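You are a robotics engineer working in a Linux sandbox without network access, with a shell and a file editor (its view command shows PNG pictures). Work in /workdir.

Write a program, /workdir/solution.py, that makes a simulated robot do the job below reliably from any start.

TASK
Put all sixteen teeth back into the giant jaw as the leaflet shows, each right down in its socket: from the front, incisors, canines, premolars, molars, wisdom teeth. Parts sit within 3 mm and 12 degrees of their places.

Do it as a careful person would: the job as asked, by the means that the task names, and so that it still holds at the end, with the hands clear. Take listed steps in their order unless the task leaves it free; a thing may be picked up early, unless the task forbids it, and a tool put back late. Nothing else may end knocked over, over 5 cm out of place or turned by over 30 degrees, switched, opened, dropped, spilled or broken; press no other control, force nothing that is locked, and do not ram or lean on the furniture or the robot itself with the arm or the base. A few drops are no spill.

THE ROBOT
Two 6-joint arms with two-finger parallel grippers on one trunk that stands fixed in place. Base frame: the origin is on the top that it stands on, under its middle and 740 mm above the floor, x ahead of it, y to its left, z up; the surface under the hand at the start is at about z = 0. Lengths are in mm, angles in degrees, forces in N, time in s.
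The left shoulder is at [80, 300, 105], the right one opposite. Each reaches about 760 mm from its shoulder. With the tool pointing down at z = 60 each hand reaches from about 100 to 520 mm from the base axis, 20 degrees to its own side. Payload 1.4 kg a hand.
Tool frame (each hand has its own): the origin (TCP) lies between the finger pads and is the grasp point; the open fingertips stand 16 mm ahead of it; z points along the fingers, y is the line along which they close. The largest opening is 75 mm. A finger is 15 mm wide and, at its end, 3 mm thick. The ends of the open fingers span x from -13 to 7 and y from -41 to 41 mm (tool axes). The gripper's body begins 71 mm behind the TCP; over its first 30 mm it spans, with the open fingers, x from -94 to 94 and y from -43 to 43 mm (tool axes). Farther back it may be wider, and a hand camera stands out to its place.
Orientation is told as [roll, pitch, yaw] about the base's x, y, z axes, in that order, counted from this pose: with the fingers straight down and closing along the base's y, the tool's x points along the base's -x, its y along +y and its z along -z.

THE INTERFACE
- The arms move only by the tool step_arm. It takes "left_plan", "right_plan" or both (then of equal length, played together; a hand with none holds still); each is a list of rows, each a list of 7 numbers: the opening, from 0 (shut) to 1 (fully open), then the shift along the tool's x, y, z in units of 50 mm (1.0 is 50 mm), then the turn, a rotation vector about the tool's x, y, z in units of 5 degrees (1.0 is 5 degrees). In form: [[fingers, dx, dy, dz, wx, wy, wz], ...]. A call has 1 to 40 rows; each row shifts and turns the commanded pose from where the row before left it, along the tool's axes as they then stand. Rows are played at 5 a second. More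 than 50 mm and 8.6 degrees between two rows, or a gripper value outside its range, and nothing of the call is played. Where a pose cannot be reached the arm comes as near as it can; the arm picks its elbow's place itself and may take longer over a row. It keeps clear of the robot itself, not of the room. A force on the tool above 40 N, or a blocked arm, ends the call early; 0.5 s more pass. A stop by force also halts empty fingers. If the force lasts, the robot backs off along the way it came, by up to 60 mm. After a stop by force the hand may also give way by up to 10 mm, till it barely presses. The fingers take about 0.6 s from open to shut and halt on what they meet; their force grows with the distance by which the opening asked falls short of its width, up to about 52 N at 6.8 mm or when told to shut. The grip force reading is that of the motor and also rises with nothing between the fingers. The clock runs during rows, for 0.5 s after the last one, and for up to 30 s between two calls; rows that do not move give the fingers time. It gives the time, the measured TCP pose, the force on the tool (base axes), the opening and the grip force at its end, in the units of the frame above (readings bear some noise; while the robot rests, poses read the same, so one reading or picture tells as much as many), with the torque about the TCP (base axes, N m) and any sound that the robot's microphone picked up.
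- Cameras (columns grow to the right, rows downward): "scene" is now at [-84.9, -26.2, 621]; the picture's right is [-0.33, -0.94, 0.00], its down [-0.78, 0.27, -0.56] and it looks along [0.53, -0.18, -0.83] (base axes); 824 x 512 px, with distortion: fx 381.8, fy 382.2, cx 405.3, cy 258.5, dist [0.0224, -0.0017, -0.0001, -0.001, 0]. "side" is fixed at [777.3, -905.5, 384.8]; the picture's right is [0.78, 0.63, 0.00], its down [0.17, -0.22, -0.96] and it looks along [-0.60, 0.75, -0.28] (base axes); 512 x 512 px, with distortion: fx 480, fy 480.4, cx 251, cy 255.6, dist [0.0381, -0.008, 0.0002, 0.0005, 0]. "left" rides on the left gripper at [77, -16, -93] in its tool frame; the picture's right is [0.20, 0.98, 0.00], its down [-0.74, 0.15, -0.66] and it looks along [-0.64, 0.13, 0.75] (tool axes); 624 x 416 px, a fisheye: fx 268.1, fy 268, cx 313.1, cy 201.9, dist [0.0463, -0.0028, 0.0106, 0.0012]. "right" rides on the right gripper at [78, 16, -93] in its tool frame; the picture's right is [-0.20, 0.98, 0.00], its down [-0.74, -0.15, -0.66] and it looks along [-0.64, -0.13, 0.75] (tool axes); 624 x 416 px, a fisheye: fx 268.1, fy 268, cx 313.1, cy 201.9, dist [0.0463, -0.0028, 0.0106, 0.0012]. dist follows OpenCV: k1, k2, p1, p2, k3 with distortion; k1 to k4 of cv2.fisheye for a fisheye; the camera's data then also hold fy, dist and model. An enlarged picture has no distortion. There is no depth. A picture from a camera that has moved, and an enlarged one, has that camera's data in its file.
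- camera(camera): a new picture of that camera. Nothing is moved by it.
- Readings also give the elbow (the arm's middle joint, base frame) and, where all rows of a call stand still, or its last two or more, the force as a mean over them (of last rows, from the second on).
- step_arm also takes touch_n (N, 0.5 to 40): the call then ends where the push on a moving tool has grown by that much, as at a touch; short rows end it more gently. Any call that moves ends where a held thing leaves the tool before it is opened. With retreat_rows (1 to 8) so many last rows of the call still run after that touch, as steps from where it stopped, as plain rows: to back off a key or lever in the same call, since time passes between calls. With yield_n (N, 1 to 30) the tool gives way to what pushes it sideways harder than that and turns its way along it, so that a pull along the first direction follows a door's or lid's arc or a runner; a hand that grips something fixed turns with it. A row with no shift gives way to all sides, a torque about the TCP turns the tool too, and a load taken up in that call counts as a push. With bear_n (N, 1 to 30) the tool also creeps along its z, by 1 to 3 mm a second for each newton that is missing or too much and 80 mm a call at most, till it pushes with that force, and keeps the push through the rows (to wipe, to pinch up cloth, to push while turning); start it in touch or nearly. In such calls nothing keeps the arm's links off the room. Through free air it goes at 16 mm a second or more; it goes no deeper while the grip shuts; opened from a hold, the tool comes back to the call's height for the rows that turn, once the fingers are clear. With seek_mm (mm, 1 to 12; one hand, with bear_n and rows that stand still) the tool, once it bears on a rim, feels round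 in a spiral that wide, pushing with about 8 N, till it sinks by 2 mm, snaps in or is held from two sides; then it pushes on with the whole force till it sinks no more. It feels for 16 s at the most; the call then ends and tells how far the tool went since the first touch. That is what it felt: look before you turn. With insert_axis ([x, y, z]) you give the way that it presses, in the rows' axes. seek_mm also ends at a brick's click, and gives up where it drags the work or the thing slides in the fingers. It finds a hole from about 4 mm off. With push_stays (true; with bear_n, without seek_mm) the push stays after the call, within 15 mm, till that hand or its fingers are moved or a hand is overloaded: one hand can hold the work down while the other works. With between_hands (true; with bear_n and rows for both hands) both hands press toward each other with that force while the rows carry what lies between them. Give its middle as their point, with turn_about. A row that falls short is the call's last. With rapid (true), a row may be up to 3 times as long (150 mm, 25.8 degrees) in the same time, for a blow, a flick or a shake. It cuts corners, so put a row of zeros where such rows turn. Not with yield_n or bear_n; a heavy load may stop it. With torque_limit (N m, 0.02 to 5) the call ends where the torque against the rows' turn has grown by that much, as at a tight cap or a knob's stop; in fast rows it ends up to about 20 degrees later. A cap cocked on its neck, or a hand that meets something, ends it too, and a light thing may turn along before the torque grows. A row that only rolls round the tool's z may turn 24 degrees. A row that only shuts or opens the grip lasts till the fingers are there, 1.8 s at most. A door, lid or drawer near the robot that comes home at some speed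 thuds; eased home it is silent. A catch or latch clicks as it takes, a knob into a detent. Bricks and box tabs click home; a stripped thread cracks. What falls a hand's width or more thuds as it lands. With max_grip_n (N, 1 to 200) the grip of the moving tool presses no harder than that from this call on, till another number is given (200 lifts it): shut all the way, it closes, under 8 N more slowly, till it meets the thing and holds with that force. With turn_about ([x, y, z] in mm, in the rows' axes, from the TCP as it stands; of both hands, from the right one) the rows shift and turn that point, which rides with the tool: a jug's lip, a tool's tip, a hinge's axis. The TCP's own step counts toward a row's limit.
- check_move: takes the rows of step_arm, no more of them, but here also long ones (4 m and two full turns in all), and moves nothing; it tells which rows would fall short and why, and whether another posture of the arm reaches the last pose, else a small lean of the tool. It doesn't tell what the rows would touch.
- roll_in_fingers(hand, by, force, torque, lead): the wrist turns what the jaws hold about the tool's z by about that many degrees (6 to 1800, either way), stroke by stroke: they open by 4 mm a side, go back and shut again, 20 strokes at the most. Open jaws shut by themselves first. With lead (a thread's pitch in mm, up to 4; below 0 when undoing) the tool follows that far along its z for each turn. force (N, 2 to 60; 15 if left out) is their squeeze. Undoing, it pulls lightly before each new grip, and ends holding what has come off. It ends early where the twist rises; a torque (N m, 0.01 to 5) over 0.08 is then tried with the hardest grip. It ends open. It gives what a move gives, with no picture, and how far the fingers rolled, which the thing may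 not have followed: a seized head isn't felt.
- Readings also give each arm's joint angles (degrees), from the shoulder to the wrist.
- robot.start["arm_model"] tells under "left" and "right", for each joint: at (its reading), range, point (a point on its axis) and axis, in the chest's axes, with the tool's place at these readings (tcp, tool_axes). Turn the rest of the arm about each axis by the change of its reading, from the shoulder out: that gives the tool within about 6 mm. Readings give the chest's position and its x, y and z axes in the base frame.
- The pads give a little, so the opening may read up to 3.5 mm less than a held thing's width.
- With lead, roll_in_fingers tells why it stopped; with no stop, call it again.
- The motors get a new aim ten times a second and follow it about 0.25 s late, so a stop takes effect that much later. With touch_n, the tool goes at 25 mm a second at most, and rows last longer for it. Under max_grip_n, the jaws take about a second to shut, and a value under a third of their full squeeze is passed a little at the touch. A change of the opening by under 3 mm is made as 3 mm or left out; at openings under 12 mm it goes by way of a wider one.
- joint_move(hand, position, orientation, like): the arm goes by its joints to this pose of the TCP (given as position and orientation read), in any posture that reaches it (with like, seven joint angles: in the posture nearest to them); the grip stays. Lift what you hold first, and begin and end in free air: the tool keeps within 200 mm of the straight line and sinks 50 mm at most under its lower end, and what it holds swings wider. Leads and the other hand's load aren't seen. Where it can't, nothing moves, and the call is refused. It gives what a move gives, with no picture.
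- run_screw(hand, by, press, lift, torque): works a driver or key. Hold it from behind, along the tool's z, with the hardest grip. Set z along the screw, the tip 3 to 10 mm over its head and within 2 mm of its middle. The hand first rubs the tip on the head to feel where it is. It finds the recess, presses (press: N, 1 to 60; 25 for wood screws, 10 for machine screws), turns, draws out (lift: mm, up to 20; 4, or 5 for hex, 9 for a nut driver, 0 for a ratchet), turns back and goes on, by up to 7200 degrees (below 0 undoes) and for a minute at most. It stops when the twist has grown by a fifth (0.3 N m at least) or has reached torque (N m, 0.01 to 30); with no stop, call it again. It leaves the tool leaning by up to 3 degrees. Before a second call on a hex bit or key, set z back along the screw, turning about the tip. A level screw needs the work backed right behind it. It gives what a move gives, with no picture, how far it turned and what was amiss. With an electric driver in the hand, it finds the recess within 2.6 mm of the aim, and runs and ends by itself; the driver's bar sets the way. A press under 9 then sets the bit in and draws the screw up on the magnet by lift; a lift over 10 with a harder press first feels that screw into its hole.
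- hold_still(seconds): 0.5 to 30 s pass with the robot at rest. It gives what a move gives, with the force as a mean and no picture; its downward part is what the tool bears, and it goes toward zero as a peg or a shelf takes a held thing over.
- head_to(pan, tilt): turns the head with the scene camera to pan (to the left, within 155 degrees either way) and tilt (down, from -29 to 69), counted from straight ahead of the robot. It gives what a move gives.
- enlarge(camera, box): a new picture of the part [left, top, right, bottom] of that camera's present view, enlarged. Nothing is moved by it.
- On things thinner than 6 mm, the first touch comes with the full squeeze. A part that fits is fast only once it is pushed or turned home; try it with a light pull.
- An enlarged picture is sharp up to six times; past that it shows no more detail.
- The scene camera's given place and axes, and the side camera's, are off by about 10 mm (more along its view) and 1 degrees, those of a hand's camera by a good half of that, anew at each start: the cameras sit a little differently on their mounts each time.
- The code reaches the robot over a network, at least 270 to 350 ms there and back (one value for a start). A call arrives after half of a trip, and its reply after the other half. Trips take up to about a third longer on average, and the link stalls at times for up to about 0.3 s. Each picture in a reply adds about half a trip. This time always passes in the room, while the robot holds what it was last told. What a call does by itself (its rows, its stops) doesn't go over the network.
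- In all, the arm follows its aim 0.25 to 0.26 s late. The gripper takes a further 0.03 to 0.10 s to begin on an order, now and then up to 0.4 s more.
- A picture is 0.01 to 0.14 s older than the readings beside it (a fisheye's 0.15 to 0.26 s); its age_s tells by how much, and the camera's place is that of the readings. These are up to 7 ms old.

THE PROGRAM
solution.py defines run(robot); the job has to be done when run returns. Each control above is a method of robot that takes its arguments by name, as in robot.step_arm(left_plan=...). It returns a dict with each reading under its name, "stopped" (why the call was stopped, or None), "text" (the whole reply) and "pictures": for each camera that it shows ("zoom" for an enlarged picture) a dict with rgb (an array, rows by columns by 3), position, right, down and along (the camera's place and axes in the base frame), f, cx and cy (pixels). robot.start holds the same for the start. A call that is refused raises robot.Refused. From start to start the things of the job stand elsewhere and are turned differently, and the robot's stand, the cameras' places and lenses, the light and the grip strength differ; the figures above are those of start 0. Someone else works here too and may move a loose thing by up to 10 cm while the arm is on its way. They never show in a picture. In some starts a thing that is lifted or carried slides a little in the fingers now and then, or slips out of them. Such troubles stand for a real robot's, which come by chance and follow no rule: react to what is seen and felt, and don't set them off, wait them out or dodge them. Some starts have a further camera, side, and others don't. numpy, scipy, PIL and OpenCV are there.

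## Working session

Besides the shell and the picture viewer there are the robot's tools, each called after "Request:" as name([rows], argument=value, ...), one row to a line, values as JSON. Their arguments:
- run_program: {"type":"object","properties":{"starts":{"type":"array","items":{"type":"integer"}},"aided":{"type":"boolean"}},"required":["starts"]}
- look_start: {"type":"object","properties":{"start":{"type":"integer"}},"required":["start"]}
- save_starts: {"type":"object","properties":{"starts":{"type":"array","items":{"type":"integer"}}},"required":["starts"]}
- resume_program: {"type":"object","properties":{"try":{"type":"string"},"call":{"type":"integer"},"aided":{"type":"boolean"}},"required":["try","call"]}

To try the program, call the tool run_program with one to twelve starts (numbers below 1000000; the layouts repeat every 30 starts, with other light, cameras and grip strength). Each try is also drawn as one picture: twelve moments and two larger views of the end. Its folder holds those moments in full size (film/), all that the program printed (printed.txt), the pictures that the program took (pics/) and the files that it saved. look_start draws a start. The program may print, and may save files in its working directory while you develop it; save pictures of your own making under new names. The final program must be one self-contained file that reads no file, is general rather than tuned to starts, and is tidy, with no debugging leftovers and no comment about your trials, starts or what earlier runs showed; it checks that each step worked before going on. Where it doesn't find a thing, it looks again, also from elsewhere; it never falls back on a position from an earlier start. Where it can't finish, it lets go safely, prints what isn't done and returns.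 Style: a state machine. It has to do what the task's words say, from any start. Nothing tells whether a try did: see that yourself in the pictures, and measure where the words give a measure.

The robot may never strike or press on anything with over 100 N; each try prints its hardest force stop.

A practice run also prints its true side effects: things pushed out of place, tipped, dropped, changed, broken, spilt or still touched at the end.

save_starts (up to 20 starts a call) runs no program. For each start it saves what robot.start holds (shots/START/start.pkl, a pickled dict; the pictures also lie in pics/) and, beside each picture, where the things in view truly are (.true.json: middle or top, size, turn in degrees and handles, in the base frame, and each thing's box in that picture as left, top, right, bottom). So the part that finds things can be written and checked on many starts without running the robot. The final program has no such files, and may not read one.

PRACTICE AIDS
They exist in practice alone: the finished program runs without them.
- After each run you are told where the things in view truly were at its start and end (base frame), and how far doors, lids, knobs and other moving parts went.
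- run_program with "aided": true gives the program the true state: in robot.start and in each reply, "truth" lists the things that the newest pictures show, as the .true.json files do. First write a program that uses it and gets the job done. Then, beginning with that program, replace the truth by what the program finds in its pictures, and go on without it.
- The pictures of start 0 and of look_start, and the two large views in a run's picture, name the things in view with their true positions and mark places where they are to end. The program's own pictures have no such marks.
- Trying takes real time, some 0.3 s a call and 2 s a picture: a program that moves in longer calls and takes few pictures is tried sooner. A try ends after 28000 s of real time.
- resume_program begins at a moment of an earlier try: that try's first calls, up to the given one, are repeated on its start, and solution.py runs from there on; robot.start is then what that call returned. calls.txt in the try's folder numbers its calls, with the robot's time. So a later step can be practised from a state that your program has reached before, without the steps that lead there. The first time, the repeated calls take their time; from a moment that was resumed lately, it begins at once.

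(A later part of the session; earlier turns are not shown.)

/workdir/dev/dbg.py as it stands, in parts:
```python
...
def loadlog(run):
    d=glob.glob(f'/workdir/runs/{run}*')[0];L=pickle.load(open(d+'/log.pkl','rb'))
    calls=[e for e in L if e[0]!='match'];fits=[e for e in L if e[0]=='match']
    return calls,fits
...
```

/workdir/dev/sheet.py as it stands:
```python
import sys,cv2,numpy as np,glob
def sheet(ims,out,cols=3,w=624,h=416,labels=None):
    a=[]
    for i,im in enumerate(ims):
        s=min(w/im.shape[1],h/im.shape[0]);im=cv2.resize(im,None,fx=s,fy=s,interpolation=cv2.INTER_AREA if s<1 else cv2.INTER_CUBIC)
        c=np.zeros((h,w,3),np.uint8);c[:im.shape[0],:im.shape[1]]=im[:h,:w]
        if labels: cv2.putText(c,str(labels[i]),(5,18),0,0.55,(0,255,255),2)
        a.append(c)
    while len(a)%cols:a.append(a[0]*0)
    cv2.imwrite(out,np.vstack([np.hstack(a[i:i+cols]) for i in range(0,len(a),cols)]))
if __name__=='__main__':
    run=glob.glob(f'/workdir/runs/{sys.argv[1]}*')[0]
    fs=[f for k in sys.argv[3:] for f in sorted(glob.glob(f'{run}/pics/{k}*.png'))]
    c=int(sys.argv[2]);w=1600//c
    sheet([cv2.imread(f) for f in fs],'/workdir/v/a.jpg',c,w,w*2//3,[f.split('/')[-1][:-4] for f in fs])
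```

```bash
cd /workdir/dev; for s in 1 2 4 5; do echo "#### $s"; grep -E "survey ->|calibrate ->|fit_holder|calibrate:" ../runs/011_start$s/printed.txt | cut -c1-400; done; sed -n '8,100p' ../runs/011_start5/printed.txt | cut -c1-200
```

```text
#### 1
[   5    8.1]    fit_holder: sup 0.99 n 415 d [-1.88 -1.22 12.81  0.72  0.03 -0.09] sd [8.  8.  8.  1.2 1.2 4. ] -> [0.2 0.1 0.3 0.1 0.1 0. ] 0.2s
[   6    8.1]    fit_holder: sup 0.96 n 356 d [-1.21  3.98  7.22  0.51 -0.19 -0.18] sd [8.  8.  8.  1.2 1.2 4. ] -> [1.1 1.1 1.9 0.5 0.5 0.3] 0.1s
[   6    8.1]    fit_holder: sup 0.96 n 721 d [-5.53  5.52  8.89  0.74  0.03  0.09] sd [6.  6.  6.  1.2 1.2 1.5] -> [0.5 0.5 0.7 0.1 0.2 0.1] 0.3s
[   6    8.1]    fit_holder: sup 0.96 n 721 d [-5.79  5.79  8.89  0.73  0.03  0.  ] sd [6.  6.  6.  1.2 1.2 1.5] -> [0.5 0.5 0.7 0.1 0.2 0.1] 0.2s
[   7    8.1]    fit_holder: sup 0.93 n 322 d [-3.26 -6.5  11.63  0.09 -1.19 -0.48] sd [8.  8.  8.  1.2 1.2 4. ] -> [0.8 0.7 1.5 0.7 0.6 0.4] 0.1s
[   7    8.1]    fit_holder: sup 0.95 n 644 d [-9.87 -5.85 16.19  0.73  0.05  0.4 ] sd [6.  6.  6.  1.2 1.2 1.5] -> [0.4 0.2 0.6 0.2 0.2 0.1] 0.2s
[   7    8.1]    fit_holder: sup 0.95 n 644 d [-10.67  -4.38  16.19   0.74   0.04   0.  ] sd [6.  6.  6.  1.2 1.2 1.5] -> [0.4 0.2 0.6 0.2 0.2 0.1] 0.2s
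[   7    8.1] survey -> calibrate 8.4s [([296.3, -151.8, 47.0], np.float64(-0.1), []), ([313.7, -427.0, 33.4], np.float64(-0.1), ['inc', 'pre', 'mol', 'inc', 'mol', 'can', 'pre', 'wis']), ([319.2, 127.3, 33.4], np.float64(-0.1), ['can', 'mol', 'inc', 'pre', 'pre', 'inc', 'wis', 'mol'])]
[   9   19.9]    calibrate: sup 0.78 n 265 d [10.54  6.85 -8.75 -0.06 -0.06 -0.02] sd [5.5 5.6 5.5 0.4 0.4 0.4] -> [0.1 0.1 0.2 0.2 0.2 0.2] 0.1s
[  11   22.0]    calibrate: sup 0.83 n 269 d [-4.78 -1.97  3.13  0.32  0.12 -0.13] sd [5.5 5.6 5.5 0.4 0.4 0.4] -> [0.1 0.1 0.2 0.2 0.2 0.2] 0.1s
[  30   69.8] calibrate -> choose 2.8s [([296.7, -162.1, 47.0], np.float64(0.1)), ([312.0, -434.8, 33.4], np.float64(0.0)), ([314.3, 115.2, 33.3], np.float64(0.3))][array([-0.7, -0.4,  1. ,  0.4,  0.8,  2.4]), array([-1.3,  0.7,  0.1,  2. , -0.1, -1.1])]
#### 2
[   5    8.0]    fit_holder: sup 0.99 n 404 d [ 14.27  -5.95 -20.95  -0.34   0.57  -0.84] sd [8.  8.  8.  1.2 1.2 4. ] -> [0.2 0.1 0.3 0.1 0.1 0. ] 0.2s
[   6    8.0]    fit_holder: sup 0.87 n 319 d [ 14.    -0.15 -23.11  -0.36   0.22  -0.85] sd [8.  8.  8.  1.2 1.2 4. ] -> [1.1 0.8 1.8 0.7 0.6 0.4] 0.1s
[   6    8.0]    fit_holder: sup 0.92 n 640 d [ 15.24   4.96 -22.56  -0.36   0.59   0.01] sd [6.  6.  6.  1.2 1.2 1.5] -> [0.4 0.2 0.6 0.2 0.2 0.1] 0.2s
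[   6    8.0]    fit_holder: sup 0.92 n 640 d [ 15.01   5.17 -22.56  -0.36   0.59  -0.  ] sd [6.  6.  6.  1.2 1.2 1.5] -> [0.4 0.2 0.6 0.2 0.2 0.1] 0.2s
[   7    8.0]    fit_holder: sup 0.92 n 347 d [ 13.4   -9.52 -18.43   0.05   0.67  -0.62] sd [8.  8.  8.  1.2 1.2 4. ] -> [1.3 1.2 2.  0.5 0.5 0.3] 0.1s
[   7    8.0]    fit_holder: sup 0.95 n 707 d [ 12.95 -12.87 -19.38  -0.26   0.57  -0.19] sd [6.  6.  6.  1.2 1.2 1.5] -> [0.5 0.5 0.7 0.1 0.2 0.1] 0.3s
[   7    8.0]    fit_holder: sup 0.95 n 707 d [ 12.97 -12.95 -19.38  -0.26   0.57  -0.  ] sd [6.  6.  6.  1.2 1.2 1.5] -> [0.5 0.5 0.7 0.1 0.2 0.1] 0.2s
[   7    8.0] survey -> calibrate 8.4s [([282.7, -161.1, 47.0], np.float64(-0.8), []), ([304.8, 100.6, 33.4], np.float64(-0.8), ['can', 'mol', 'inc', 'pre', 'pre', 'inc', 'wis', 'mol']), ([299.3, -424.9, 33.4], np.float64(-0.8), ['inc', 'pre', 'mol', 'inc', 'mol', 'can', 'pre', 'wis'])]
[   9   19.5]    calibrate: sup 0.84 n 270 d [-8.99  0.19  2.78  0.29 -0.12 -0.51] sd [5.5 5.6 5.5 0.4 0.4 0.4] -> [0.1 0.1 0.2 0.1 0.2 0.2] 0.1s
[  11   21.5]    calibrate: sup 0.83 n 255 d [-2.64  1.81 -5.69 -0.16 -0.31 -0.13] sd [5.5 5.6 5.5 0.4 0.4 0.4] -> [0.1 0.1 0.2 0.2 0.2 0.2] 0.1s
[  30   68.8] calibrate -> choose 2.9s [([299.4, -165.1, 46.9], np.float64(-0.6)), ([314.7, 104.5, 33.2], np.float64(-0.7)), ([320.4, -431.4, 33.7], np.float64(-0.7))][array([ 0.8, -1.8,  1.8, -1.7,  2. ,  0.1]), array([ 1. ,  2.5, -1.5,  2.4,  2.4,  0.2])]
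#### 4
[   5    7.9]    fit_holder: sup 0.96 n 451 d [-1.91 -2.86 12.95  1.4   0.08  0.37] sd [8.  8.  8.  1.2 1.2 4. ] -> [0.2 0.1 0.3 0.1 0.1 0. ] 0.2s
[   6    7.9]    fit_holder: sup 0.94 n 379 d [-0.89  2.67  4.    1.16 -0.11  0.24] sd [8.  8.  8.  1.2 1.2 4. ] -> [1.2 1.2 1.8 0.4 0.5 0.3] 0.1s
[   6    7.9]    fit_holder: sup 0.97 n 778 d [-3.79  3.71  5.78  1.5   0.07  0.17] sd [6.  6.  6.  1.2 1.2 1.5] -> [0.5 0.5 0.7 0.1 0.2 0.1] 0.3s
[   6    7.9]    fit_holder: sup 0.97 n 778 d [-3.97  4.01  5.78  1.5   0.07  0.  ] sd [6.  6.  6.  1.2 1.2 1.5] -> [0.5 0.5 0.7 0.1 0.2 0.1] 0.2s
[   7    7.9]    fit_holder: sup 0.96 n 340 d [-5.23 -6.64 17.1   0.94 -0.77 -5.88] sd [8.  8.  8.  1.2 1.2 4. ] -> [0.9 0.6 1.4 0.6 0.6 0.4] 0.1s
[   7    7.9]    fit_holder: sup 0.92 n 688 d [-13.29  -5.92  19.59   1.48   0.16   0.28] sd [6.  6.  6.  1.2 1.2 1.5] -> [0.4 0.1 0.6 0.2 0.2 0.1] 0.2s
[   7    7.9]    fit_holder: sup 0.92 n 688 d [-13.8   -5.03  19.59   1.49   0.15   0.  ] sd [6.  6.  6.  1.2 1.2 1.5] -> [0.4 0.1 0.6 0.2 0.2 0.1] 0.2s
[   7    7.9] survey -> calibrate 9.0s [([296.9, -147.8, 47.0], np.float64(0.4), []), ([314.1, -420.4, 33.4], np.float64(0.4), ['inc', 'pre', 'mol', 'inc', 'mol', 'can', 'pre', 'wis']), ([320.0, 132.5, 33.4], np.float64(0.4), ['can', 'mol', 'inc', 'pre', 'pre', 'inc', 'wis', 'mol'])]
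[   9   20.1]    calibrate: sup 0.82 n 262 d [ 2.98  4.33 -6.07 -0.13 -0.24 -0.12] sd [5.5 5.6 5.5 0.4 0.4 0.4] -> [0.1 0.1 0.2 0.2 0.2 0.2] 0.1s
[  11   22.2]    calibrate: sup 0.61 n 269 d [-0.38  1.81  1.99 -0.2   0.35 -0.32] sd [5.5 5.6 5.5 0.4 0.4 0.4] -> [0.1 0.1 0.3 0.2 0.2 0.2] 0.1s
[  30   69.4] calibrate -> choose 3.0s [([300.1, -161.9, 46.9], np.float64(0.2)), ([318.9, -436.3, 33.5], np.float64(0.1)), ([325.4, 113.8, 33.5], np.float64(0.4))][array([ 0.2,  0. ,  0.3, -0.3,  1.2, -1.6]), array([-0.4,  0.1,  0.1, -1.1, -0.9, -0.6])]
#### 5
[   5    7.9]    fit_holder: sup 0.99 n 453 d [-0.76 -1.96  7.6   0.79 -0.5   0.48] sd [8.  8.  8.  1.2 1.2 4. ] -> [0.2 0.1 0.3 0.1 0.1 0. ] 0.2s
[   6    7.9]    fit_holder: sup 0.96 n 359 d [-1.87 -6.46  9.24  0.44 -1.17  0.27] sd [8.  8.  8.  1.2 1.2 4. ] -> [0.8 0.6 1.4 0.6 0.6 0.4] 0.1s
[   6    7.9]    fit_holder: sup 0.91 n 725 d [-7.76 -3.64 11.73  0.81 -0.39  0.21] sd [6.  6.  6.  1.2 1.2 1.5] -> [0.4 0.1 0.6 0.2 0.2 0.1] 0.3s
[   6    7.9]    fit_holder: sup 0.91 n 725 d [-8.2  -2.88 11.72  0.81 -0.39 -0.  ] sd [6.  6.  6.  1.2 1.2 1.5] -> [0.4 0.1 0.6 0.2 0.2 0.1] 0.2s
[   7    7.9]    fit_holder: sup 0.96 n 378 d [ 0.54  1.78  2.42  0.7  -0.56  0.44] sd [8.  8.  8.  1.2 1.2 4. ] -> [1.1 1.1 1.8 0.4 0.5 0.3] 0.1s
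[   7    7.9]    fit_holder: sup 0.96 n 771 d [-2.44  2.47  3.8   0.91 -0.49  0.1 ] sd [6.  6.  6.  1.2 1.2 1.5] -> [0.5 0.5 0.7 0.1 0.2 0.1] 0.2s
[   7    7.9]    fit_holder: sup 0.96 n 771 d [-2.62  2.64  3.79  0.91 -0.49 -0.  ] sd [6.  6.  6.  1.2 1.2 1.5] -> [0.5 0.5 0.7 0.1 0.2 0.1] 0.3s
[   7    7.9] survey -> calibrate 9.6s [([300.4, -149.7, 47.0], np.float64(0.5), []), ([321.0, 127.2, 33.4], np.float64(0.5), ['can', 'mol', 'inc', 'pre', 'pre', 'inc', 'wis', 'mol']), ([320.4, -422.1, 33.4], np.float64(0.5), ['inc', 'pre', 'mol', 'inc', 'mol', 'can', 'pre', 'wis'])]
[   9   20.8]    calibrate: sup 0.82 n 270 d [ 0.94  3.45  0.29 -0.11  0.15  0.14] sd [5.5 5.6 5.5 0.4 0.4 0.4] -> [0.1 0.1 0.2 0.2 0.2 0.2] 0.1s
[  11   22.8]    calibrate: sup 0.79 n 268 d [ 7.1  -3.29 -3.96  0.16  0.19 -0.03] sd [5.5 5.6 5.5 0.4 0.4 0.4] -> [0.1 0.1 0.2 0.2 0.2 0.2] 0.1s
[  30   70.7] calibrate -> choose 3.0s [([299.2, -155.5, 47.2], np.float64(0.8)), ([328.7, 113.9, 33.7], np.float64(-0.1)), ([316.3, -433.4, 33.1], np.float64(0.7))][array([-0.9,  1.1, -0.5,  1. , -1.1,  2. ]), array([ 0. , -1.3,  1.2, -3.2, -0.8,  1.8])]
[   7    7.9]    fit_holder: sup 0.96 n 771 d [-2.44  2.47  3.8   0.91 -0.49  0.1 ] sd [6.  6.  6.  1.2 1.2 1.5] -> [0.5 0.5 0.7 0.1 0.2 0.1] 0.2s
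[   7    7.9]    fit_holder: sup 0.96 n 771 d [-2.62  2.64  3.79  0.91 -0.49 -0.  ] sd [6.  6.  6.  1.2 1.2 1.5] -> [0.5 0.5 0.7 0.1 0.2 0.1] 0.3s
[   7    7.9] survey -> calibrate 9.6s [([300.4, -149.7, 47.0], np.float64(0.5), []), ([321.0, 127.2, 33.4], np.float64(0.5), ['can', 'mol', 'inc', 'pre', 'pre', 'inc', 'wis', 'mol']), ([320.4, -422.1
[   8   20.8]       play r 3 pos [ 169.7 -589.9  149.8] lag [-0.3  0.1 -0.2] F [0.0, -0.4, -0.1] w 75.0 0.0 
[   9   20.8]    calibrate: sup 0.82 n 270 d [ 0.94  3.45  0.29 -0.11  0.15  0.14] sd [5.5 5.6 5.5 0.4 0.4 0.4] -> [0.1 0.1 0.2 0.2 0.2 0.2] 0.1s
[  10   22.8]       play l 3 pos [150.  480.  149.4] lag [ 0.   0.  -0.6] F [0.5, -1.0, -1.3] w 75.0 0.1 
[  11   22.8]    calibrate: sup 0.79 n 268 d [ 7.1  -3.29 -3.96  0.16  0.19 -0.03] sd [5.5 5.6 5.5 0.4 0.4 0.4] -> [0.1 0.1 0.2 0.2 0.2 0.2] 0.1s
[  12   27.9]       play l 18 pos [319.9 129.  124.1] lag [-1.1  1.8 -0.9] F [-0.4, 0.6, -0.2] w 75.0 0.1 
[  13   27.9]    locate: sup 0.96 n 712 d [-2.34 -1.05 -0.93  2.85  2.81 -2.79] sd [22.  21.4 13.7  2.8  3.3  3.3] -> [0.1 0.1 0.2 0.1 0.2 0.1] 0.3s
[  14   31.9]       play l 12 pos [324.1 122.8 125.3] lag [0.4 1.6 0.6] F [-0.5, 0.5, 0.0] w 75.0 0.1 
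[  15   31.9]    locate: sup 0.96 n 585 d [ 0.83  0.6   1.25 -0.13  0.68 -0.1 ] sd [2.5 2.6 1.1 0.9 0.9 0.3] -> [0.1 0.1 0.2 0.2 0.2 0.1] 0.2s
[  16   37.2]       play l 19 pos [320.8 120.  125.7] lag [-1.1 -0.8  0. ] F [-0.6, -0.3, 0.1] w 75.0 0.1 
[  17   37.2]    locate: sup 0.97 n 714 d [ 0.1   1.57  0.11  0.3  -0.04  0.2 ] sd [1.9 2.  1.1 0.6 0.6 0.3] -> [0.1 0.1 0.2 0.1 0.2 0.1] 0.3s
[  18   42.2]       play l 17 pos [147.9 476.8 148.1] lag [-2.1 -3.2 -1.9] F [-0.8, -1.7, -2.1] w 75.0 0.1 
[  19   47.0]       play r 20 pos [ 313.3 -164.5  125.8] lag [-0.8 -2.3  0.8] F [-0.1, -0.4, -0.9] w 75.0 0.1 
[  20   47.0]    locate: sup 0.98 n 484 d [-10.61   4.13   1.8   -0.46  -2.13   3.39] sd [18.  16.9 13.1  2.7  3.5  3.3] -> [0.  0.  0.1 0.1 0.1 0. ] 0.2s
[  21   50.8]       play r 11 pos [ 301.9 -157.6  126.8] lag [ 1.4 -0.5 -0.3] F [-0.1, -1.2, 0.1] w 75.0 0.0 
[  22   50.8]    locate: sup 0.97 n 562 d [-1.62  1.5   0.38  0.51 -0.02  0.02] sd [2.6 2.3 0.9 0.9 0.9 0.3] -> [0.  0.  0.1 0.  0.1 0. ] 0.2s
[  23   56.1]       play r 19 pos [ 306.3 -157.5  127.1] lag [ 3.6 -0.9 -0.7] F [0.2, -0.1, 0.0] w 75.0 0.1 
[  24   56.1]    locate: sup 0.97 n 563 d [ 0.24  1.43  0.39 -0.09 -0.17  0.03] sd [1.8 1.8 1.1 0.5 0.5 0.3] -> [0.  0.  0.1 0.  0.1 0. ] 0.2s
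[  25   61.6]       play r 20 pos [ 329.8 -429.2  127.2] lag [-0.5  0.7 -1.1] F [-0.7, 0.6, -0.3] w 75.0 0.0 
[  26   61.6]    locate: sup 0.95 n 667 d [-13.32  -6.55  -0.87  -0.74   0.34  -0.16] sd [8.1 8.1 1.9 0.6 0.6 1.6] -> [0.1 0.1 0.2 0.1 0.2 0.1] 0.2s
[  27   65.4]       play r 11 pos [ 318.  -433.4  125.9] lag [ 2.   0.5 -1.1] F [-0.1, 0.2, 0.6] w 75.0 0.2 
[  28   65.4]    locate: sup 0.95 n 568 d [-0.41 -0.23 -0.06 -0.16 -0.07  0.08] sd [1.4 1.4 0.9 0.4 0.4 0.3] -> [0.1 0.1 0.2 0.1 0.2 0.1] 0.2s
[  29   70.7]       play r 19 pos [ 321.6 -438.3  127.1] lag [ 2.3 -1.9 -0.5] F [0.6, -1.4, 0.1] w 75.0 0.0 
[  30   70.7]    locate: sup 0.96 n 720 d [-0.08  0.85  0.04 -0.22  0.29  0.25] sd [1.6 1.6 1.1 0.4 0.4 0.3] -> [0.1 0.1 0.2 0.1 0.2 0.1] 0.2s
[  30   70.7] calibrate -> choose 3.0s [([299.2, -155.5, 47.2], np.float64(0.8)), ([328.7, 113.9, 33.7], np.float64(-0.1)), ([316.3, -433.4, 33.1], np.float64(0.7))][array([-0.9,  1.1, -0.5,  1. , -1.
[  30   70.7] choose -> approach 0.0s =========== incisor [ 282. -350.   33.] -> [ 222. -166.   47.] right turn -0 lean 10
[  31   76.6]       play r 21 pos [ 283.6 -348.6   87.3] lag [ 1.6 -0.2  0.7] F [-0.5, 0.5, -0.6] w 33.5 0.2 
[  32   76.6]    locate: sup 0.93 n 570 d [2.41 2.67 0.64 0.08 0.07 0.1 ] sd [2.2 1.7 1.6 0.4 0.4 0.3] -> [0.1 0.2 0.2 0.1 0.2 0.1] 0.2s
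[  32   76.6]    see_standing: sup 0.96 n 51 d [-0.25  0.    0.    0.11  0.23 -0.32] sd [1.  1.  0.5 1.  1.  3. ] -> [0.3 0.1 0.4 0.8 0.9 2.2] 0.1s
[  33   78.8]       play r 3 pos [ 283.3 -348.6   80.5] lag [ 1.1 -1.5  1.2] F [1.7, 0.4, 0.7] w 33.5 0.0 
[  34   80.2]       play r 3 pos [ 283.9 -346.3   73.9] lag [ 1.  -1.1  2.2] F [-0.5, -0.3, 0.5] w 33.5 0.0 
[  35   81.8]       play r 4 pos [ 283.4 -344.7   64.6] lag [ 0.1 -0.6  1. ] F [-0.6, -0.1, 0.2] w 33.5 0.0 
[  35   81.8]     glide 3 calls, off [-0.9  0.5 -0.9] 0.1 
[  36   81.8]    locate: sup 0.91 n 526 d [-0.29 -0.09 -0.36  0.06  0.02 -0.08] sd [0.6 0.6 0.6 0.2 0.2 0.2] -> [0.1 0.2 0.2 0.1 0.1 0.1] 0.0s
[  36   81.8]    see_standing: sup 0.87 n 56 d [-0.07  0.02 -0.07  0.04  0.08 -0.53] sd [1.  1.  0.5 1.  1.  3. ] -> [0.4 0.2 0.4 0.8 1.  2.2] 0.1s
[  37   83.8]       play r 3 pos [ 283.7 -345.5   59.4] lag [ 0.1 -1.6  1.4] F [-0.5, 0.9, 0.0] w 33.5 0.1 
[  38   85.2]       play r 3 pos [ 284.3 -345.1   53.4] lag [ 0.2 -1.3  1.5] F [0.2, 0.8, 0.6] w 33.5 0.1 
[  38   85.2]     glide 2 calls, off [0.1 0.2 0.2] 0.0 
[  38   85.2] approach -> grasp 0.5s 
[  39   88.3]       play r 7 pos [ 284.7 -344.1   51.7] lag [ 0.6 -0.3 -0.2] F [0.2, 0.3, 0.3] w 16.0 23.3 
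[  40   90.4]       play r 6 pos [ 285.  -344.1   65.3] lag [ 1.1 -0.3 -2.6] F [-0.3, 0.3, -0.6] w 16.0 23.2 
[  41   92.4]       play r 6 pos [ 284.4 -344.4   82.7] lag [ 1.  -0.7 -2.9] F [-0.7, 0.3, -1.4] w 16.0 23.4 
[  41   92.4]     glide 2 calls, off [-0.  -0.4 -1. ] 0.1 
[  42   92.4]    see_held: sup 0.93 n 138 d [-0.15  0.07 -0.42  0.02  0.83  0.18] sd [0.8 0.5 0.7 1.8 3.  1.8] -> [0.4 0.1 0.4 0.3 0.5 1.4] 0.1s
[  42   92.4] grasp -> carry 0.1s held vs plan [0.99 0.11 0.99 0.35 1.02 0.32] w 16.0 TRUE incis [287.0, -348.0, 65.0] yaw -90.0 tilt 0 foot 38.0
[  43   95.8]       play r 10 pos [ 220.5 -158.9  104.5] lag [0.6 0.5 0.1] F [0.1, 0.2, 0.3] w 16.0 24.0 
[  43   95.8] carry -> align 0.0s 
[  44   95.8]    see_held: sup 0.94 n 57 d [ 0.12  0.03 -0.03  0.18 -0.22  0.  ] sd [0.8 0.5 0.7 1.8 3.  1.8] -> [0.4 0.1 0.4 0.3 0.6 1.5] 0.0s
[  44   95.8]    locate: sup 0.97 n 408 d [ 0.71  0.18  2.07  0.09 -0.09 -0.36] sd [1.7 1.6 2.5 0.5 0.5 0.4] -> [0.1 0.  0.1 0.  0.1 0. ] 0.2s
[  45   97.8]       play r 2 pos [ 220.8 -159.1  103. ] lag [ 1.   0.4 -1.3] F [1.1, -0.8, -0.4] w 16.0 23.3 
[  46   99.0]       play r 2 pos [ 220.1 -158.9  104.4] lag [ 0.4  0.4 -0.7] F [-0.2, 1.0, -0.6] w 16.0 23.3 
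[  47  100.2]       play r 2 pos [ 220.2 -159.8  104.2] lag [ 0.2 -0.5 -0.7] F [0.4, -1.0, -0.6] w 16.0 23.4 
[  48  101.4]       play r 2 pos [ 221.  -159.4  103.1] lag [ 0.7 -0.8 -1.6] F [-0.6, -1.0, -2.2] w 16.0 23.8 
[  49  102.6]       play r 2 pos [ 221.3 -159.3  103.7] lag [ 1.4 -1.  -1.5] F [-1.4, -1.0, -1.5] w 16.0 23.4 
[  50  103.6]       play r 2 pos [ 221.8 -160.3  103.9] lag [ 2.5 -2.2 -1.2] F [-1.3, -0.1, -2.1] w 16.0 23.4 
[  50  103.6]     glide 6 calls, off [ 1.3 -1.3  0.2] 3.1 
[  51  105.0]       play r 3 pos [ 221.5 -159.6   97.5] lag [ 3.4 -2.9 -0.9] F [-0.1, 0.9, -0.7] w 16.0 23.1 
[  51  105.0]     glide 1 calls, off [ 0.9 -0.6  0.3] 0.6 
[  52  105.0]    see_held: sup 0.96 n 57 d [ 0.12  0.03 -0.07 -0.18 -0.19  0.03] sd [0.8 0.5 0.7 1.8 3.  1.8] -> [0.4 0.1 0.4 0.3 0.6 1.5] 0.0s
[  52  105.0]    locate: sup 0.98 n 373 d [-2.01 -0.61 -0.47  0.01  0.29  0.16] sd [1.  1.  1.  0.3 0.3 0.3] -> [0.  0.1 0.1 0.1 0.1 0. ] 0.2s
[  53  106.7]       play r 2 pos [ 221.8 -159.5   97.5] lag [ 6.6 -2.5 -0.5] F [0.3, -0.3, -1.1] w 16.0 23.6 
[  53  106.7]     glide 1 calls, off [3.3 0.4 0.3] 0.2 
[  54  106.7]    see_held: sup 0.96 n 57 d [ 0.03  0.   -0.03  0.01  0.03 -0.02] sd [0.8 0.5 0.7 1.8 3.  1.8] -> [0.4 0.1 0.4 0.3 0.6 1.5] 0.0s
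[  54  106.7]    locate: sup 0.98 n 372 d [ 0.17 -0.13  0.07  0.   -0.01 -0.03] sd [0.3 0.3 0.3 0.1 0.1 0.1] -> [0.  0.1 0.1 0.1 0.1 0. ] 0.0s
[  55  108.4]       play r 2 pos [ 221.1 -159.8   97.5] lag [ 8.9 -2.7 -0.1] F [1.1, 0.7, 0.5] w 16.0 23.6 
[  55  108.4]     glide 1 calls, off [2.4 0.2 0.2] 0.3 
[  56  108.4]    see_held: sup 0.96 n 57 d [ 0.03 -0.01 -0.04 -0.01  0.08 -0.05] sd [0.8 0.5 0.7 1.8 3.  1.8] -> [0.4 0.1 0.4 0.3 0.6 1.5] 0.0s
[  56  108.4]    locate: sup 0.97 n 374 d [-0.15  0.31 -0.02  0.    0.02  0.04] sd [0.3 0.3 0.3 0.1 0.1 0.1] -> [0.  0.1 0.1 0.1 0.1 0. ] 0.0s
[  57  110.0]       play r 2 pos [ 221.  -159.8   97.5] lag [11.1 -3.   0.3] F [1.3, 0.9, 0.4] w 16.0 23.6 
[  57  110.0]     glide 1 calls, off [ 2.5 -0.2  0.2] 0.3 
[  58  110.0]    see_held: sup 0.96 n 57 d [ 0.03 -0.01 -0.02 -0.02 -0.04 -0.01] sd [0.8 0.5 0.7 1.8 3.  1.8] -> [0.4 0.1 0.4 0.3 0.6 1.5] 0.0s
[  58  110.0]    locate: sup 0.98 n 376 d [ 0.    0.02  0.04 -0.01  0.    0.  ] sd [0.3 0.3 0.3 0.1 0.1 0.1] -> [0.  0.1 0.1 0.1 0.1 0. ] 0.0s
[  59  111.7]       play r 2 pos [ 219.2 -161.2   97.3] lag [11.6 -4.8  0.5] F [-0.5, -0.7, 0.8] w 16.0 23.4 
[  59  111.7]     glide 1 calls, off [ 0.6 -1.6 -0.1] 0.4 
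[  59  111.7] Stopped: could not align
[  62  114.1]       play r 3 pos [ 216.3 -164.5  143.2] lag [ 8.7 -8.1 -3.6] F [0.2, -0.5, -0.1] w 16.0 23.6 
[  63  115.7]       play r 3 pos [ 216.4 -164.3  143.3] lag [ 8.8 -7.9 -3.5] F [-0.7, -0.2, -0.5] w 26.0 0.1 
[  64  116.8]       play r 18 pos [ 216.5 -164.3  143.4] lag [ 46.5 425.7  -6.6] F [0.3, 0.1, 0.3] w 26.0 0.1 
[  66  116.8] choose -> approach 0.0s =========== incisor [ 281. -513.   34.] -> [ 216. -165.   48.] right turn -0 lean 5
[  67  118.8]       play r 31 pos [ 217.9 -163.8  143.9] lag [-63.1 353.3  56.3] F [-1.0, -1.6, -0.8] w 33.0 0.1 
[  68  118.8]    locate: sup 0.82 n 161 d [ 2.33  1.09 -1.12  0.41 -0.06  0.07] sd [2.1 1.5 1.6 0.3 0.3 0.3] -> [0.3 0.7 0.5 0.2 0.2 0.1] 0.1s
[  68  118.8]    see_standing: sup 0.51 n 9 d [-0.44  0.2  -0.27 -0.27 -0.11  0.74] sd [1.  1.  0.5 1.  1.  3. ] -> [0.9 0.4 0.4 0.9 1.  2.9] 0.0s
[  68  118.8] Stopped: tooth not seen
[  71  121.4]       play r 3 pos [ 219.  -162.3  146.6] lag [-62.  354.8   9. ] F [0.0, -0.1, -0.1] w 33.0 0.1 
[  72  122.9]       play r 3 pos [ 219.2 -162.8  146.7] lag [-61.8 354.3   9.1] F [-1.0, 0.2, -0.5] w 43.0 0.2 
[  73  124.1]       play r 8 pos [ 213.8 -168.   149.3] lag [ 43.8 422.   -0.7] F [-0.7, -0.2, 1.1] w 43.0 0.0 
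[  75  124.1] choose -> approach 0.1s =========== incisor [360.  87.  33.] -> [ 215. -165.   48.] right turn 180 lean 15
[  77  128.3]       play r 45 pos [ 226.2 -178.6  129.5] lag [-141.2 -266.7   38.9] F [0.1, 0.7, -0.3] w 32.1 0.1 
[  78  128.3]    locate: sup 0.00 n 0 d [0. 0. 0. 0. 0. 0.] sd [6.8 5.  2.3 0.4 0.4 1.2] -> [6.8 5.  2.3 0.4 0.4 1.2] 0.0s
[  78  128.3]    see_standing: sup 0.00 n 0 d [0. 0. 0. 0. 0. 0.] sd [1.  1.  0.5 1.  1.  3. ] -> [1.  1.  0.5 1.  1.  3. ] 0.0s
[  78  128.3] Stopped: tooth not seen
```

```bash
cd /workdir/dev; python - <<'E'
from dbg import *
for run in ('011_start4','011_start5','011_start2','011_start1'):
    C,F=loadlog(run)
    keys=set(C[20][2].keys())
    for i,c in enumerate(C):
        if c[0]=='step_arm':
            l=[x for x in c[2]['text'].split('\n') if not x.startswith(('left_','right_','chest','head pan','time_s','right joints allow','left joints allow'))]
            if l: print(run,i,len(c[1].get('right_plan') or c[1].get('left_plan')),c[2]['stopped'],l, [k for k in c[2] if k not in keys])
E
```

```text
011_start4 160 16 None ['left hand out of reach, approached as far as the arm can: row 2 (row 2: joint 4 at its end (1 is at the shoulder); short by 9.0 mm and 0.0 degrees)'] ['time_s', 'left_position', 'left_orientation', 'left_wrist_force', 'left_moment', 'left_grip_width', 'left_grasp_force', 'left_joint angles', 'left_elbow', 'left hand out of reach, approached as far as the arm can', 'right_position', 'right_orientation', 'right_wrist_force', 'right_moment', 'right_grip_width', 'right_grasp_force', 'right_joint angles', 'right_elbow', "left joints allow a turn about the tool's z of", 'chest position', 'chest axes', 'head pan, tilt']
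011_start4 163 28 None ['right hand out of reach, approached as far as the arm can: row 27 (row 27: the arm would meet the other arm; short by 5.0 mm and 0.0 degrees)'] ['time_s', 'left_position', 'left_orientation', 'left_wrist_force', 'left_moment', 'left_grip_width', 'left_grasp_force', 'left_joint angles', 'left_elbow', 'right_position', 'right_orientation', 'right_wrist_force', 'right_moment', 'right_grip_width', 'right_grasp_force', 'right_joint angles', 'right_elbow', 'right hand out of reach, approached as far as the arm can', "right joints allow a turn about the tool's z of", 'chest position', 'chest axes', 'head pan, tilt']
011_start4 165 4 None ['right hand out of reach, approached as far as the arm can: row 2 (row 2: the arm would meet the other arm; short by 3.0 mm and 0.0 degrees)'] ['time_s', 'left_position', 'left_orientation', 'left_wrist_force', 'left_moment', 'left_grip_width', 'left_grasp_force', 'left_joint angles', 'left_elbow', 'right_position', 'right_orientation', 'right_wrist_force', 'right_moment', 'right_grip_width', 'right_grasp_force', 'right_joint angles', 'right_elbow', 'right hand out of reach, approached as far as the arm can', "right joints allow a turn about the tool's z of", 'chest position', 'chest axes', 'head pan, tilt']
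011_start4 166 3 None ['right hand out of reach, approached as far as the arm can: row 1 (row 1: the arm would meet the other arm; short by 4.0 mm and 0.0 degrees)'] ['time_s', 'left_position', 'left_orientation', 'left_wrist_force', 'left_moment', 'left_grip_width', 'left_grasp_force', 'left_joint angles', 'left_elbow', 'right_position', 'right_orientation', 'right_wrist_force', 'right_moment', 'right_grip_width', 'right_grasp_force', 'right_joint angles', 'right_elbow', 'right hand out of reach, approached as far as the arm can', "right joints allow a turn about the tool's z of", 'chest position', 'chest axes', 'head pan, tilt']
011_start4 169 3 None ['right hand out of reach, approached as far as the arm can: row 1 (row 1: the arm would meet the other arm; short by 4.0 mm and 0.0 degrees)'] ['time_s', 'left_position', 'left_orientation', 'left_wrist_force', 'left_moment', 'left_grip_width', 'left_grasp_force', 'left_joint angles', 'left_elbow', 'right_position', 'right_orientation', 'right_wrist_force', 'right_moment', 'right_grip_width', 'right_grasp_force', 'right_joint angles', 'right_elbow', 'right hand out of reach, approached as far as the arm can', "right joints allow a turn about the tool's z of", 'chest position', 'chest axes', 'head pan, tilt']
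011_start4 173 3 None ['right hand out of reach, approached as far as the arm can: row 1 (row 1: the arm would meet the other arm; short by 4.0 mm and 0.0 degrees)'] ['time_s', 'left_position', 'left_orientation', 'left_wrist_force', 'left_moment', 'left_grip_width', 'left_grasp_force', 'left_joint angles', 'left_elbow', 'right_position', 'right_orientation', 'right_wrist_force', 'right_moment', 'right_grip_width', 'right_grasp_force', 'right_joint angles', 'right_elbow', 'right hand out of reach, approached as far as the arm can', "right joints allow a turn about the tool's z of", 'chest position', 'chest axes', 'head pan, tilt']
011_start4 180 3 None ['right hand out of reach, approached as far as the arm can: row 1 (row 1: the arm would meet the other arm; short by 19.0 mm and 0.0 degrees)'] ['time_s', 'left_position', 'left_orientation', 'left_wrist_force', 'left_moment', 'left_grip_width', 'left_grasp_force', 'left_joint angles', 'left_elbow', 'right_position', 'right_orientation', 'right_wrist_force', 'right_moment', 'right_grip_width', 'right_grasp_force', 'right_joint angles', 'right_elbow', 'right hand out of reach, approached as far as the arm can', "right joints allow a turn about the tool's z of", 'chest position', 'chest axes', 'head pan, tilt']
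011_start4 182 28 None ['right hand out of reach, approached as far as the arm can: row 2 (row 2: the arm would meet the other arm; short by 22.0 mm and 2.0 degrees)'] ['time_s', 'left_position', 'left_orientation', 'left_wrist_force', 'left_moment', 'left_grip_width', 'left_grasp_force', 'left_joint angles', 'left_elbow', 'right_position', 'right_orientation', 'right_wrist_force', 'right_moment', 'right_grip_width', 'right_grasp_force', 'right_joint angles', 'right_elbow', 'right hand out of reach, approached as far as the arm can', "right joints allow a turn about the tool's z of", 'chest position', 'chest axes', 'head pan, tilt']
011_start5 50 2 None ['right hand out of reach, approached as far as the arm can: row 1 (row 1: joint 6 at its end (1 is at the shoulder); short by 2.0 mm and 3.0 degrees)'] ['time_s', 'left_position', 'left_orientation', 'left_wrist_force', 'left_moment', 'left_grip_width', 'left_grasp_force', 'left_joint angles', 'left_elbow', 'right_position', 'right_orientation', 'right_wrist_force', 'right_moment', 'right_grip_width', 'right_grasp_force', 'right_joint angles', 'right_elbow', 'right hand out of reach, approached as far as the arm can', "right joints allow a turn about the tool's z of", 'chest position', 'chest axes', 'head pan, tilt']
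011_start5 53 2 None ['right hand out of reach, approached as far as the arm can: row 1 (row 1: joint 6 at its end (1 is at the shoulder); short by 4.0 mm and 1.0 degrees)'] ['time_s', 'left_position', 'left_orientation', 'left_wrist_force', 'left_moment', 'left_grip_width', 'left_grasp_force', 'left_joint angles', 'left_elbow', 'right_position', 'right_orientation', 'right_wrist_force', 'right_moment', 'right_grip_width', 'right_grasp_force', 'right_joint angles', 'right_elbow', 'right hand out of reach, approached as far as the arm can', "right joints allow a turn about the tool's z of", 'chest position', 'chest axes', 'head pan, tilt']
011_start5 57 2 None ['right hand out of reach, approached as far as the arm can: row 1 (row 1: joint 6 at its end (1 is at the shoulder); short by 3.0 mm and 1.0 degrees)'] ['time_s', 'left_position', 'left_orientation', 'left_wrist_force', 'left_moment', 'left_grip_width', 'left_grasp_force', 'left_joint angles', 'left_elbow', 'right_position', 'right_orientation', 'right_wrist_force', 'right_moment', 'right_grip_width', 'right_grasp_force', 'right_joint angles', 'right_elbow', 'right hand out of reach, approached as far as the arm can', "right joints allow a turn about the tool's z of", 'chest position', 'chest axes', 'head pan, tilt']
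011_start5 64 18 None ['right hand out of reach, approached as far as the arm can: row 1 (row 1: joint 4, 6 at its end (1 is at the shoulder); short by 9.0 mm and 0.0 degrees)'] ['time_s', 'left_position', 'left_orientation', 'left_wrist_force', 'left_moment', 'left_grip_width', 'left_grasp_force', 'left_joint angles', 'left_elbow', 'right_position', 'right_orientation', 'right_wrist_force', 'right_moment', 'right_grip_width', 'right_grasp_force', 'right_joint angles', 'right_elbow', 'right hand out of reach, approached as far as the arm can', "right joints allow a turn about the tool's z of", 'chest position', 'chest axes', 'head pan, tilt']
011_start5 67 31 None ['right hand out of reach, approached as far as the arm can: row 1 (row 1: joint 4, 6 at its end (1 is at the shoulder); short by 23.0 mm and 2.0 degrees)'] ['time_s', 'left_position', 'left_orientation', 'left_wrist_force', 'left_moment', 'left_grip_width', 'left_grasp_force', 'left_joint angles', 'left_elbow', 'right_position', 'right_orientation', 'right_wrist_force', 'right_moment', 'right_grip_width', 'right_grasp_force', 'right_joint angles', 'right_elbow', 'right hand out of reach, approached as far as the arm can', "right joints allow a turn about the tool's z of", 'chest position', 'chest axes', 'head pan, tilt']
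011_start5 71 3 None ['right hand out of reach, approached as far as the arm can: row 1 (row 1: joint 4, 6 at its end (1 is at the shoulder); short by 22.0 mm and 0.0 degrees)'] ['time_s', 'left_position', 'left_orientation', 'left_wrist_force', 'left_moment', 'left_grip_width', 'left_grasp_force', 'left_joint angles', 'left_elbow', 'right_position', 'right_orientation', 'right_wrist_force', 'right_moment', 'right_grip_width', 'right_grasp_force', 'right_joint angles', 'right_elbow', 'right hand out of reach, approached as far as the arm can', "right joints allow a turn about the tool's z of", 'chest position', 'chest axes', 'head pan, tilt']
011_start5 73 8 None ['right hand out of reach, approached as far as the arm can: row 2 (row 2: joint 4 at its end (1 is at the shoulder); short by 12.0 mm and 3.0 degrees)'] ['time_s', 'left_position', 'left_orientation', 'left_wrist_force', 'left_moment', 'left_grip_width', 'left_grasp_force', 'left_joint angles', 'left_elbow', 'right_position', 'right_orientation', 'right_wrist_force', 'right_moment', 'right_grip_width', 'right_grasp_force', 'right_joint angles', 'right_elbow', 'right hand out of reach, approached as far as the arm can', "right joints allow a turn about the tool's z of", 'chest position', 'chest axes', 'head pan, tilt']
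011_start5 76 40 None ['right hand out of reach, approached as far as the arm can: row 2 (row 2: joint 4, 6 at its end (1 is at the shoulder); short by 27.0 mm and 2.0 degrees)'] ['time_s', 'left_position', 'left_orientation', 'left_wrist_force', 'left_moment', 'left_grip_width', 'left_grasp_force', 'left_joint angles', 'left_elbow', 'right_position', 'right_orientation', 'right_wrist_force', 'right_moment', 'right_grip_width', 'right_grasp_force', 'right_joint angles', 'right_elbow', 'right hand out of reach, approached as far as the arm can', "right joints allow a turn about the tool's z of", 'chest position', 'chest axes', 'head pan, tilt']
011_start5 81 3 None ['right hand out of reach, approached as far as the arm can: row 2 (row 2: joint 4 at its end (1 is at the shoulder); short by 19.0 mm and 2.0 degrees)'] ['time_s', 'left_position', 'left_orientation', 'left_wrist_force', 'left_moment', 'left_grip_width', 'left_grasp_force', 'left_joint angles', 'left_elbow', 'right_position', 'right_orientation', 'right_wrist_force', 'right_moment', 'right_grip_width', 'right_grasp_force', 'right_joint angles', 'right_elbow', 'right hand out of reach, approached as far as the arm can', "right joints allow a turn about the tool's z of", 'chest position', 'chest axes', 'head pan, tilt']
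011_start5 83 28 None ['right hand out of reach, approached as far as the arm can: row 2 (row 2: joint 4 at its end (1 is at the shoulder); short by 23.0 mm and 5.0 degrees)'] ['time_s', 'left_position', 'left_orientation', 'left_wrist_force', 'left_moment', 'left_grip_width', 'left_grasp_force', 'left_joint angles', 'left_elbow', 'right_position', 'right_orientation', 'right_wrist_force', 'right_moment', 'right_grip_width', 'right_grasp_force', 'right_joint angles', 'right_elbow', 'right hand out of reach, approached as far as the arm can', "right joints allow a turn about the tool's z of", 'chest position', 'chest axes', 'head pan, tilt']
011_start5 86 40 None ['right hand out of reach, approached as far as the arm can: row 6 (row 6: joint 4, 6 at its end (1 is at the shoulder); short by 17.0 mm and 1.0 degrees)'] ['time_s', 'left_position', 'left_orientation', 'left_wrist_force', 'left_moment', 'left_grip_width', 'left_grasp_force', 'left_joint angles', 'left_elbow', 'right_position', 'right_orientation', 'right_wrist_force', 'right_moment', 'right_grip_width', 'right_grasp_force', 'right_joint angles', 'right_elbow', 'right hand out of reach, approached as far as the arm can', "right joints allow a turn about the tool's z of", 'chest position', 'chest axes', 'head pan, tilt']
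011_start5 91 3 None ['right hand out of reach, approached as far as the arm can: row 1 (row 1: joint 4, 6 at its end (1 is at the shoulder); short by 26.0 mm and 4.0 degrees)'] ['time_s', 'left_position', 'left_orientation', 'left_wrist_force', 'left_moment', 'left_grip_width', 'left_grasp_force', 'left_joint angles', 'left_elbow', 'right_position', 'right_orientation', 'right_wrist_force', 'right_moment', 'right_grip_width', 'right_grasp_force', 'right_joint angles', 'right_elbow', 'right hand out of reach, approached as far as the arm can', "right joints allow a turn about the tool's z of", 'chest position', 'chest axes', 'head pan, tilt']
011_start5 93 29 None ['right hand out of reach, approached as far as the arm can: row 1 (row 1: joint 4, 6 at its end (1 is at the shoulder); short by 11.0 mm and 0.0 degrees)'] ['time_s', 'left_position', 'left_orientation', 'left_wrist_force', 'left_moment', 'left_grip_width', 'left_grasp_force', 'left_joint angles', 'left_elbow', 'right_position', 'right_orientation', 'right_wrist_force', 'right_moment', 'right_grip_width', 'right_grasp_force', 'right_joint angles', 'right_elbow', 'right hand out of reach, approached as far as the arm can', "right joints allow a turn about the tool's z of", 'chest position', 'chest axes', 'head pan, tilt']
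011_start5 96 39 None ['right hand out of reach, approached as far as the arm can: row 1 (row 1: joint 4, 6 at its end (1 is at the shoulder); short by 18.0 mm and 1.0 degrees)'] ['time_s', 'left_position', 'left_orientation', 'left_wrist_force', 'left_moment', 'left_grip_width', 'left_grasp_force', 'left_joint angles', 'left_elbow', 'right_position', 'right_orientation', 'right_wrist_force', 'right_moment', 'right_grip_width', 'right_grasp_force', 'right_joint angles', 'right_elbow', 'right hand out of reach, approached as far as the arm can', "right joints allow a turn about the tool's z of", 'chest position', 'chest axes', 'head pan, tilt']
011_start5 100 3 None ['right hand out of reach, approached as far as the arm can: row 1 (row 1: joint 4, 6 at its end (1 is at the shoulder); short by 23.0 mm and 0.0 degrees)'] ['time_s', 'left_position', 'left_orientation', 'left_wrist_force', 'left_moment', 'left_grip_width', 'left_grasp_force', 'left_joint angles', 'left_elbow', 'right_position', 'right_orientation', 'right_wrist_force', 'right_moment', 'right_grip_width', 'right_grasp_force', 'right_joint angles', 'right_elbow', 'right hand out of reach, approached as far as the arm can', "right joints allow a turn about the tool's z of", 'chest position', 'chest axes', 'head pan, tilt']
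011_start5 102 10 None ['right hand out of reach, approached as far as the arm can: row 1 (row 1: joint 4, 6 at its end (1 is at the shoulder); short by 12.0 mm and 0.0 degrees)'] ['time_s', 'left_position', 'left_orientation', 'left_wrist_force', 'left_moment', 'left_grip_width', 'left_grasp_force', 'left_joint angles', 'left_elbow', 'right_position', 'right_orientation', 'right_wrist_force', 'right_moment', 'right_grip_width', 'right_grasp_force', 'right_joint angles', 'right_elbow', 'right hand out of reach, approached as far as the arm can', "right joints allow a turn about the tool's z of", 'chest position', 'chest axes', 'head pan, tilt']
011_start5 105 40 None ['right hand out of reach, approached as far as the arm can: row 1 (row 1: joint 4, 6 at its end (1 is at the shoulder); short by 19.0 mm and 1.0 degrees)'] ['time_s', 'left_position', 'left_orientation', 'left_wrist_force', 'left_moment', 'left_grip_width', 'left_grasp_force', 'left_joint angles', 'left_elbow', 'right_position', 'right_orientation', 'right_wrist_force', 'right_moment', 'right_grip_width', 'right_grasp_force', 'right_joint angles', 'right_elbow', 'right hand out of reach, approached as far as the arm can', "right joints allow a turn about the tool's z of", 'chest position', 'chest axes', 'head pan, tilt']
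011_start5 109 19 None ['right hand out of reach, approached as far as the arm can: row 7 (row 7: joint 4, 6 at its end (1 is at the shoulder); short by 5.0 mm and 6.0 degrees)'] ['time_s', 'left_position', 'left_orientation', 'left_wrist_force', 'left_moment', 'left_grip_width', 'left_grasp_force', 'left_joint angles', 'left_elbow', 'right_position', 'right_orientation', 'right_wrist_force', 'right_moment', 'right_grip_width', 'right_grasp_force', 'right_joint angles', 'right_elbow', 'right hand out of reach, approached as far as the arm can', "right joints allow a turn about the tool's z of", 'chest position', 'chest axes', 'head pan, tilt']
011_start5 145 26 None ['right hand out of reach, approached as far as the arm can: row 14 (row 14: joint 4, 6 at its end (1 is at the shoulder); short by 9.0 mm and 2.0 degrees)'] ['time_s', 'left_position', 'left_orientation', 'left_wrist_force', 'left_moment', 'left_grip_width', 'left_grasp_force', 'left_joint angles', 'left_elbow', 'right_position', 'right_orientation', 'right_wrist_force', 'right_moment', 'right_grip_width', 'right_grasp_force', 'right_joint angles', 'right_elbow', 'right hand out of reach, approached as far as the arm can', "right joints allow a turn about the tool's z of", 'chest position', 'chest axes', 'head pan, tilt']
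011_start5 148 34 None ['right hand out of reach, approached as far as the arm can: row 1 (row 1: joint 4, 6 at its end (1 is at the shoulder); short by 23.0 mm and 1.0 degrees)'] ['time_s', 'left_position', 'left_orientation', 'left_wrist_force', 'left_moment', 'left_grip_width', 'left_grasp_force', 'left_joint angles', 'left_elbow', 'right_position', 'right_orientation', 'right_wrist_force', 'right_moment', 'right_grip_width', 'right_grasp_force', 'right_joint angles', 'right_elbow', 'right hand out of reach, approached as far as the arm can', "right joints allow a turn about the tool's z of", 'chest position', 'chest axes', 'head pan, tilt']
011_start5 151 40 None ['right hand out of reach, approached as far as the arm can: row 4 (row 4: joint 4, 6 at its end (1 is at the shoulder); short by 5.0 mm and 0.0 degrees)'] ['time_s', 'left_position', 'left_orientation', 'left_wrist_force', 'left_moment', 'left_grip_width', 'left_grasp_force', 'left_joint angles', 'left_elbow', 'right_position', 'right_orientation', 'right_wrist_force', 'right_moment', 'right_grip_width', 'right_grasp_force', 'right_joint angles', 'right_elbow', 'right hand out of reach, approached as far as the arm can', "right joints allow a turn about the tool's z of", 'chest position', 'chest axes', 'head pan, tilt']
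011_start5 152 40 None ['right hand out of reach, approached as far as the arm can: row 2 (row 2: joint 4, 6 at its end (1 is at the shoulder); short by 5.0 mm and 1.0 degrees)'] ['time_s', 'left_position', 'left_orientation', 'left_wrist_force', 'left_moment', 'left_grip_width', 'left_grasp_force', 'left_joint angles', 'left_elbow', 'right_position', 'right_orientation', 'right_wrist_force', 'right_moment', 'right_grip_width', 'right_grasp_force', 'right_joint angles', 'right_elbow', 'right hand out of reach, approached as far as the arm can', "right joints allow a turn about the tool's z of", 'chest position', 'chest axes', 'head pan, tilt']
011_start5 153 15 None ['right hand out of reach, approached as far as the arm can: row 2 (row 2: joint 4, 6 at its end (1 is at the shoulder); short by 5.0 mm and 0.0 degrees)'] ['time_s', 'left_position', 'left_orientation', 'left_wrist_force', 'left_moment', 'left_grip_width', 'left_grasp_force', 'left_joint angles', 'left_elbow', 'right_position', 'right_orientation', 'right_wrist_force', 'right_moment', 'right_grip_width', 'right_grasp_force', 'right_joint angles', 'right_elbow', 'right hand out of reach, approached as far as the arm can', "right joints allow a turn about the tool's z of", 'chest position', 'chest axes', 'head pan, tilt']
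011_start5 215 3 None ['heard: thud'] ['time_s', 'left_position', 'left_orientation', 'left_wrist_force', 'left_mean force', 'left_moment', 'left_grip_width', 'left_grasp_force', 'left_joint angles', 'left_elbow', 'right_position', 'right_orientation', 'right_wrist_force', 'right_mean force', 'right_moment', 'right_grip_width', 'right_grasp_force', 'right_joint angles', 'right_elbow', "right joints allow a turn about the tool's z of", 'chest position', 'chest axes', 'head pan, tilt', 'heard']
011_start5 245 32 None ["right hand out of reach, approached as far as the arm can: row 30 (row 30: the arm can't take that pose from this posture; short by 17.0 mm and 3.0 degrees)"] ['time_s', 'left_position', 'left_orientation', 'left_wrist_force', 'left_moment', 'left_grip_width', 'left_grasp_force', 'left_joint angles', 'left_elbow', 'right_position', 'right_orientation', 'right_wrist_force', 'right_moment', 'right_grip_width', 'right_grasp_force', 'right_joint angles', 'right_elbow', 'right hand out of reach, approached as far as the arm can', "right joints allow a turn about the tool's z of", 'chest position', 'chest axes', 'head pan, tilt']
011_start5 248 19 None ["right hand out of reach, approached as far as the arm can: row 15 (row 15: the arm can't take that pose from this posture; short by 5.0 mm and 0.0 degrees)"] ['time_s', 'left_position', 'left_orientation', 'left_wrist_force', 'left_moment', 'left_grip_width', 'left_grasp_force', 'left_joint angles', 'left_elbow', 'right_position', 'right_orientation', 'right_wrist_force', 'right_moment', 'right_grip_width', 'right_grasp_force', 'right_joint angles', 'right_elbow', 'right hand out of reach, approached as far as the arm can', "right joints allow a turn about the tool's z of", 'chest position', 'chest axes', 'head pan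, tilt']
```

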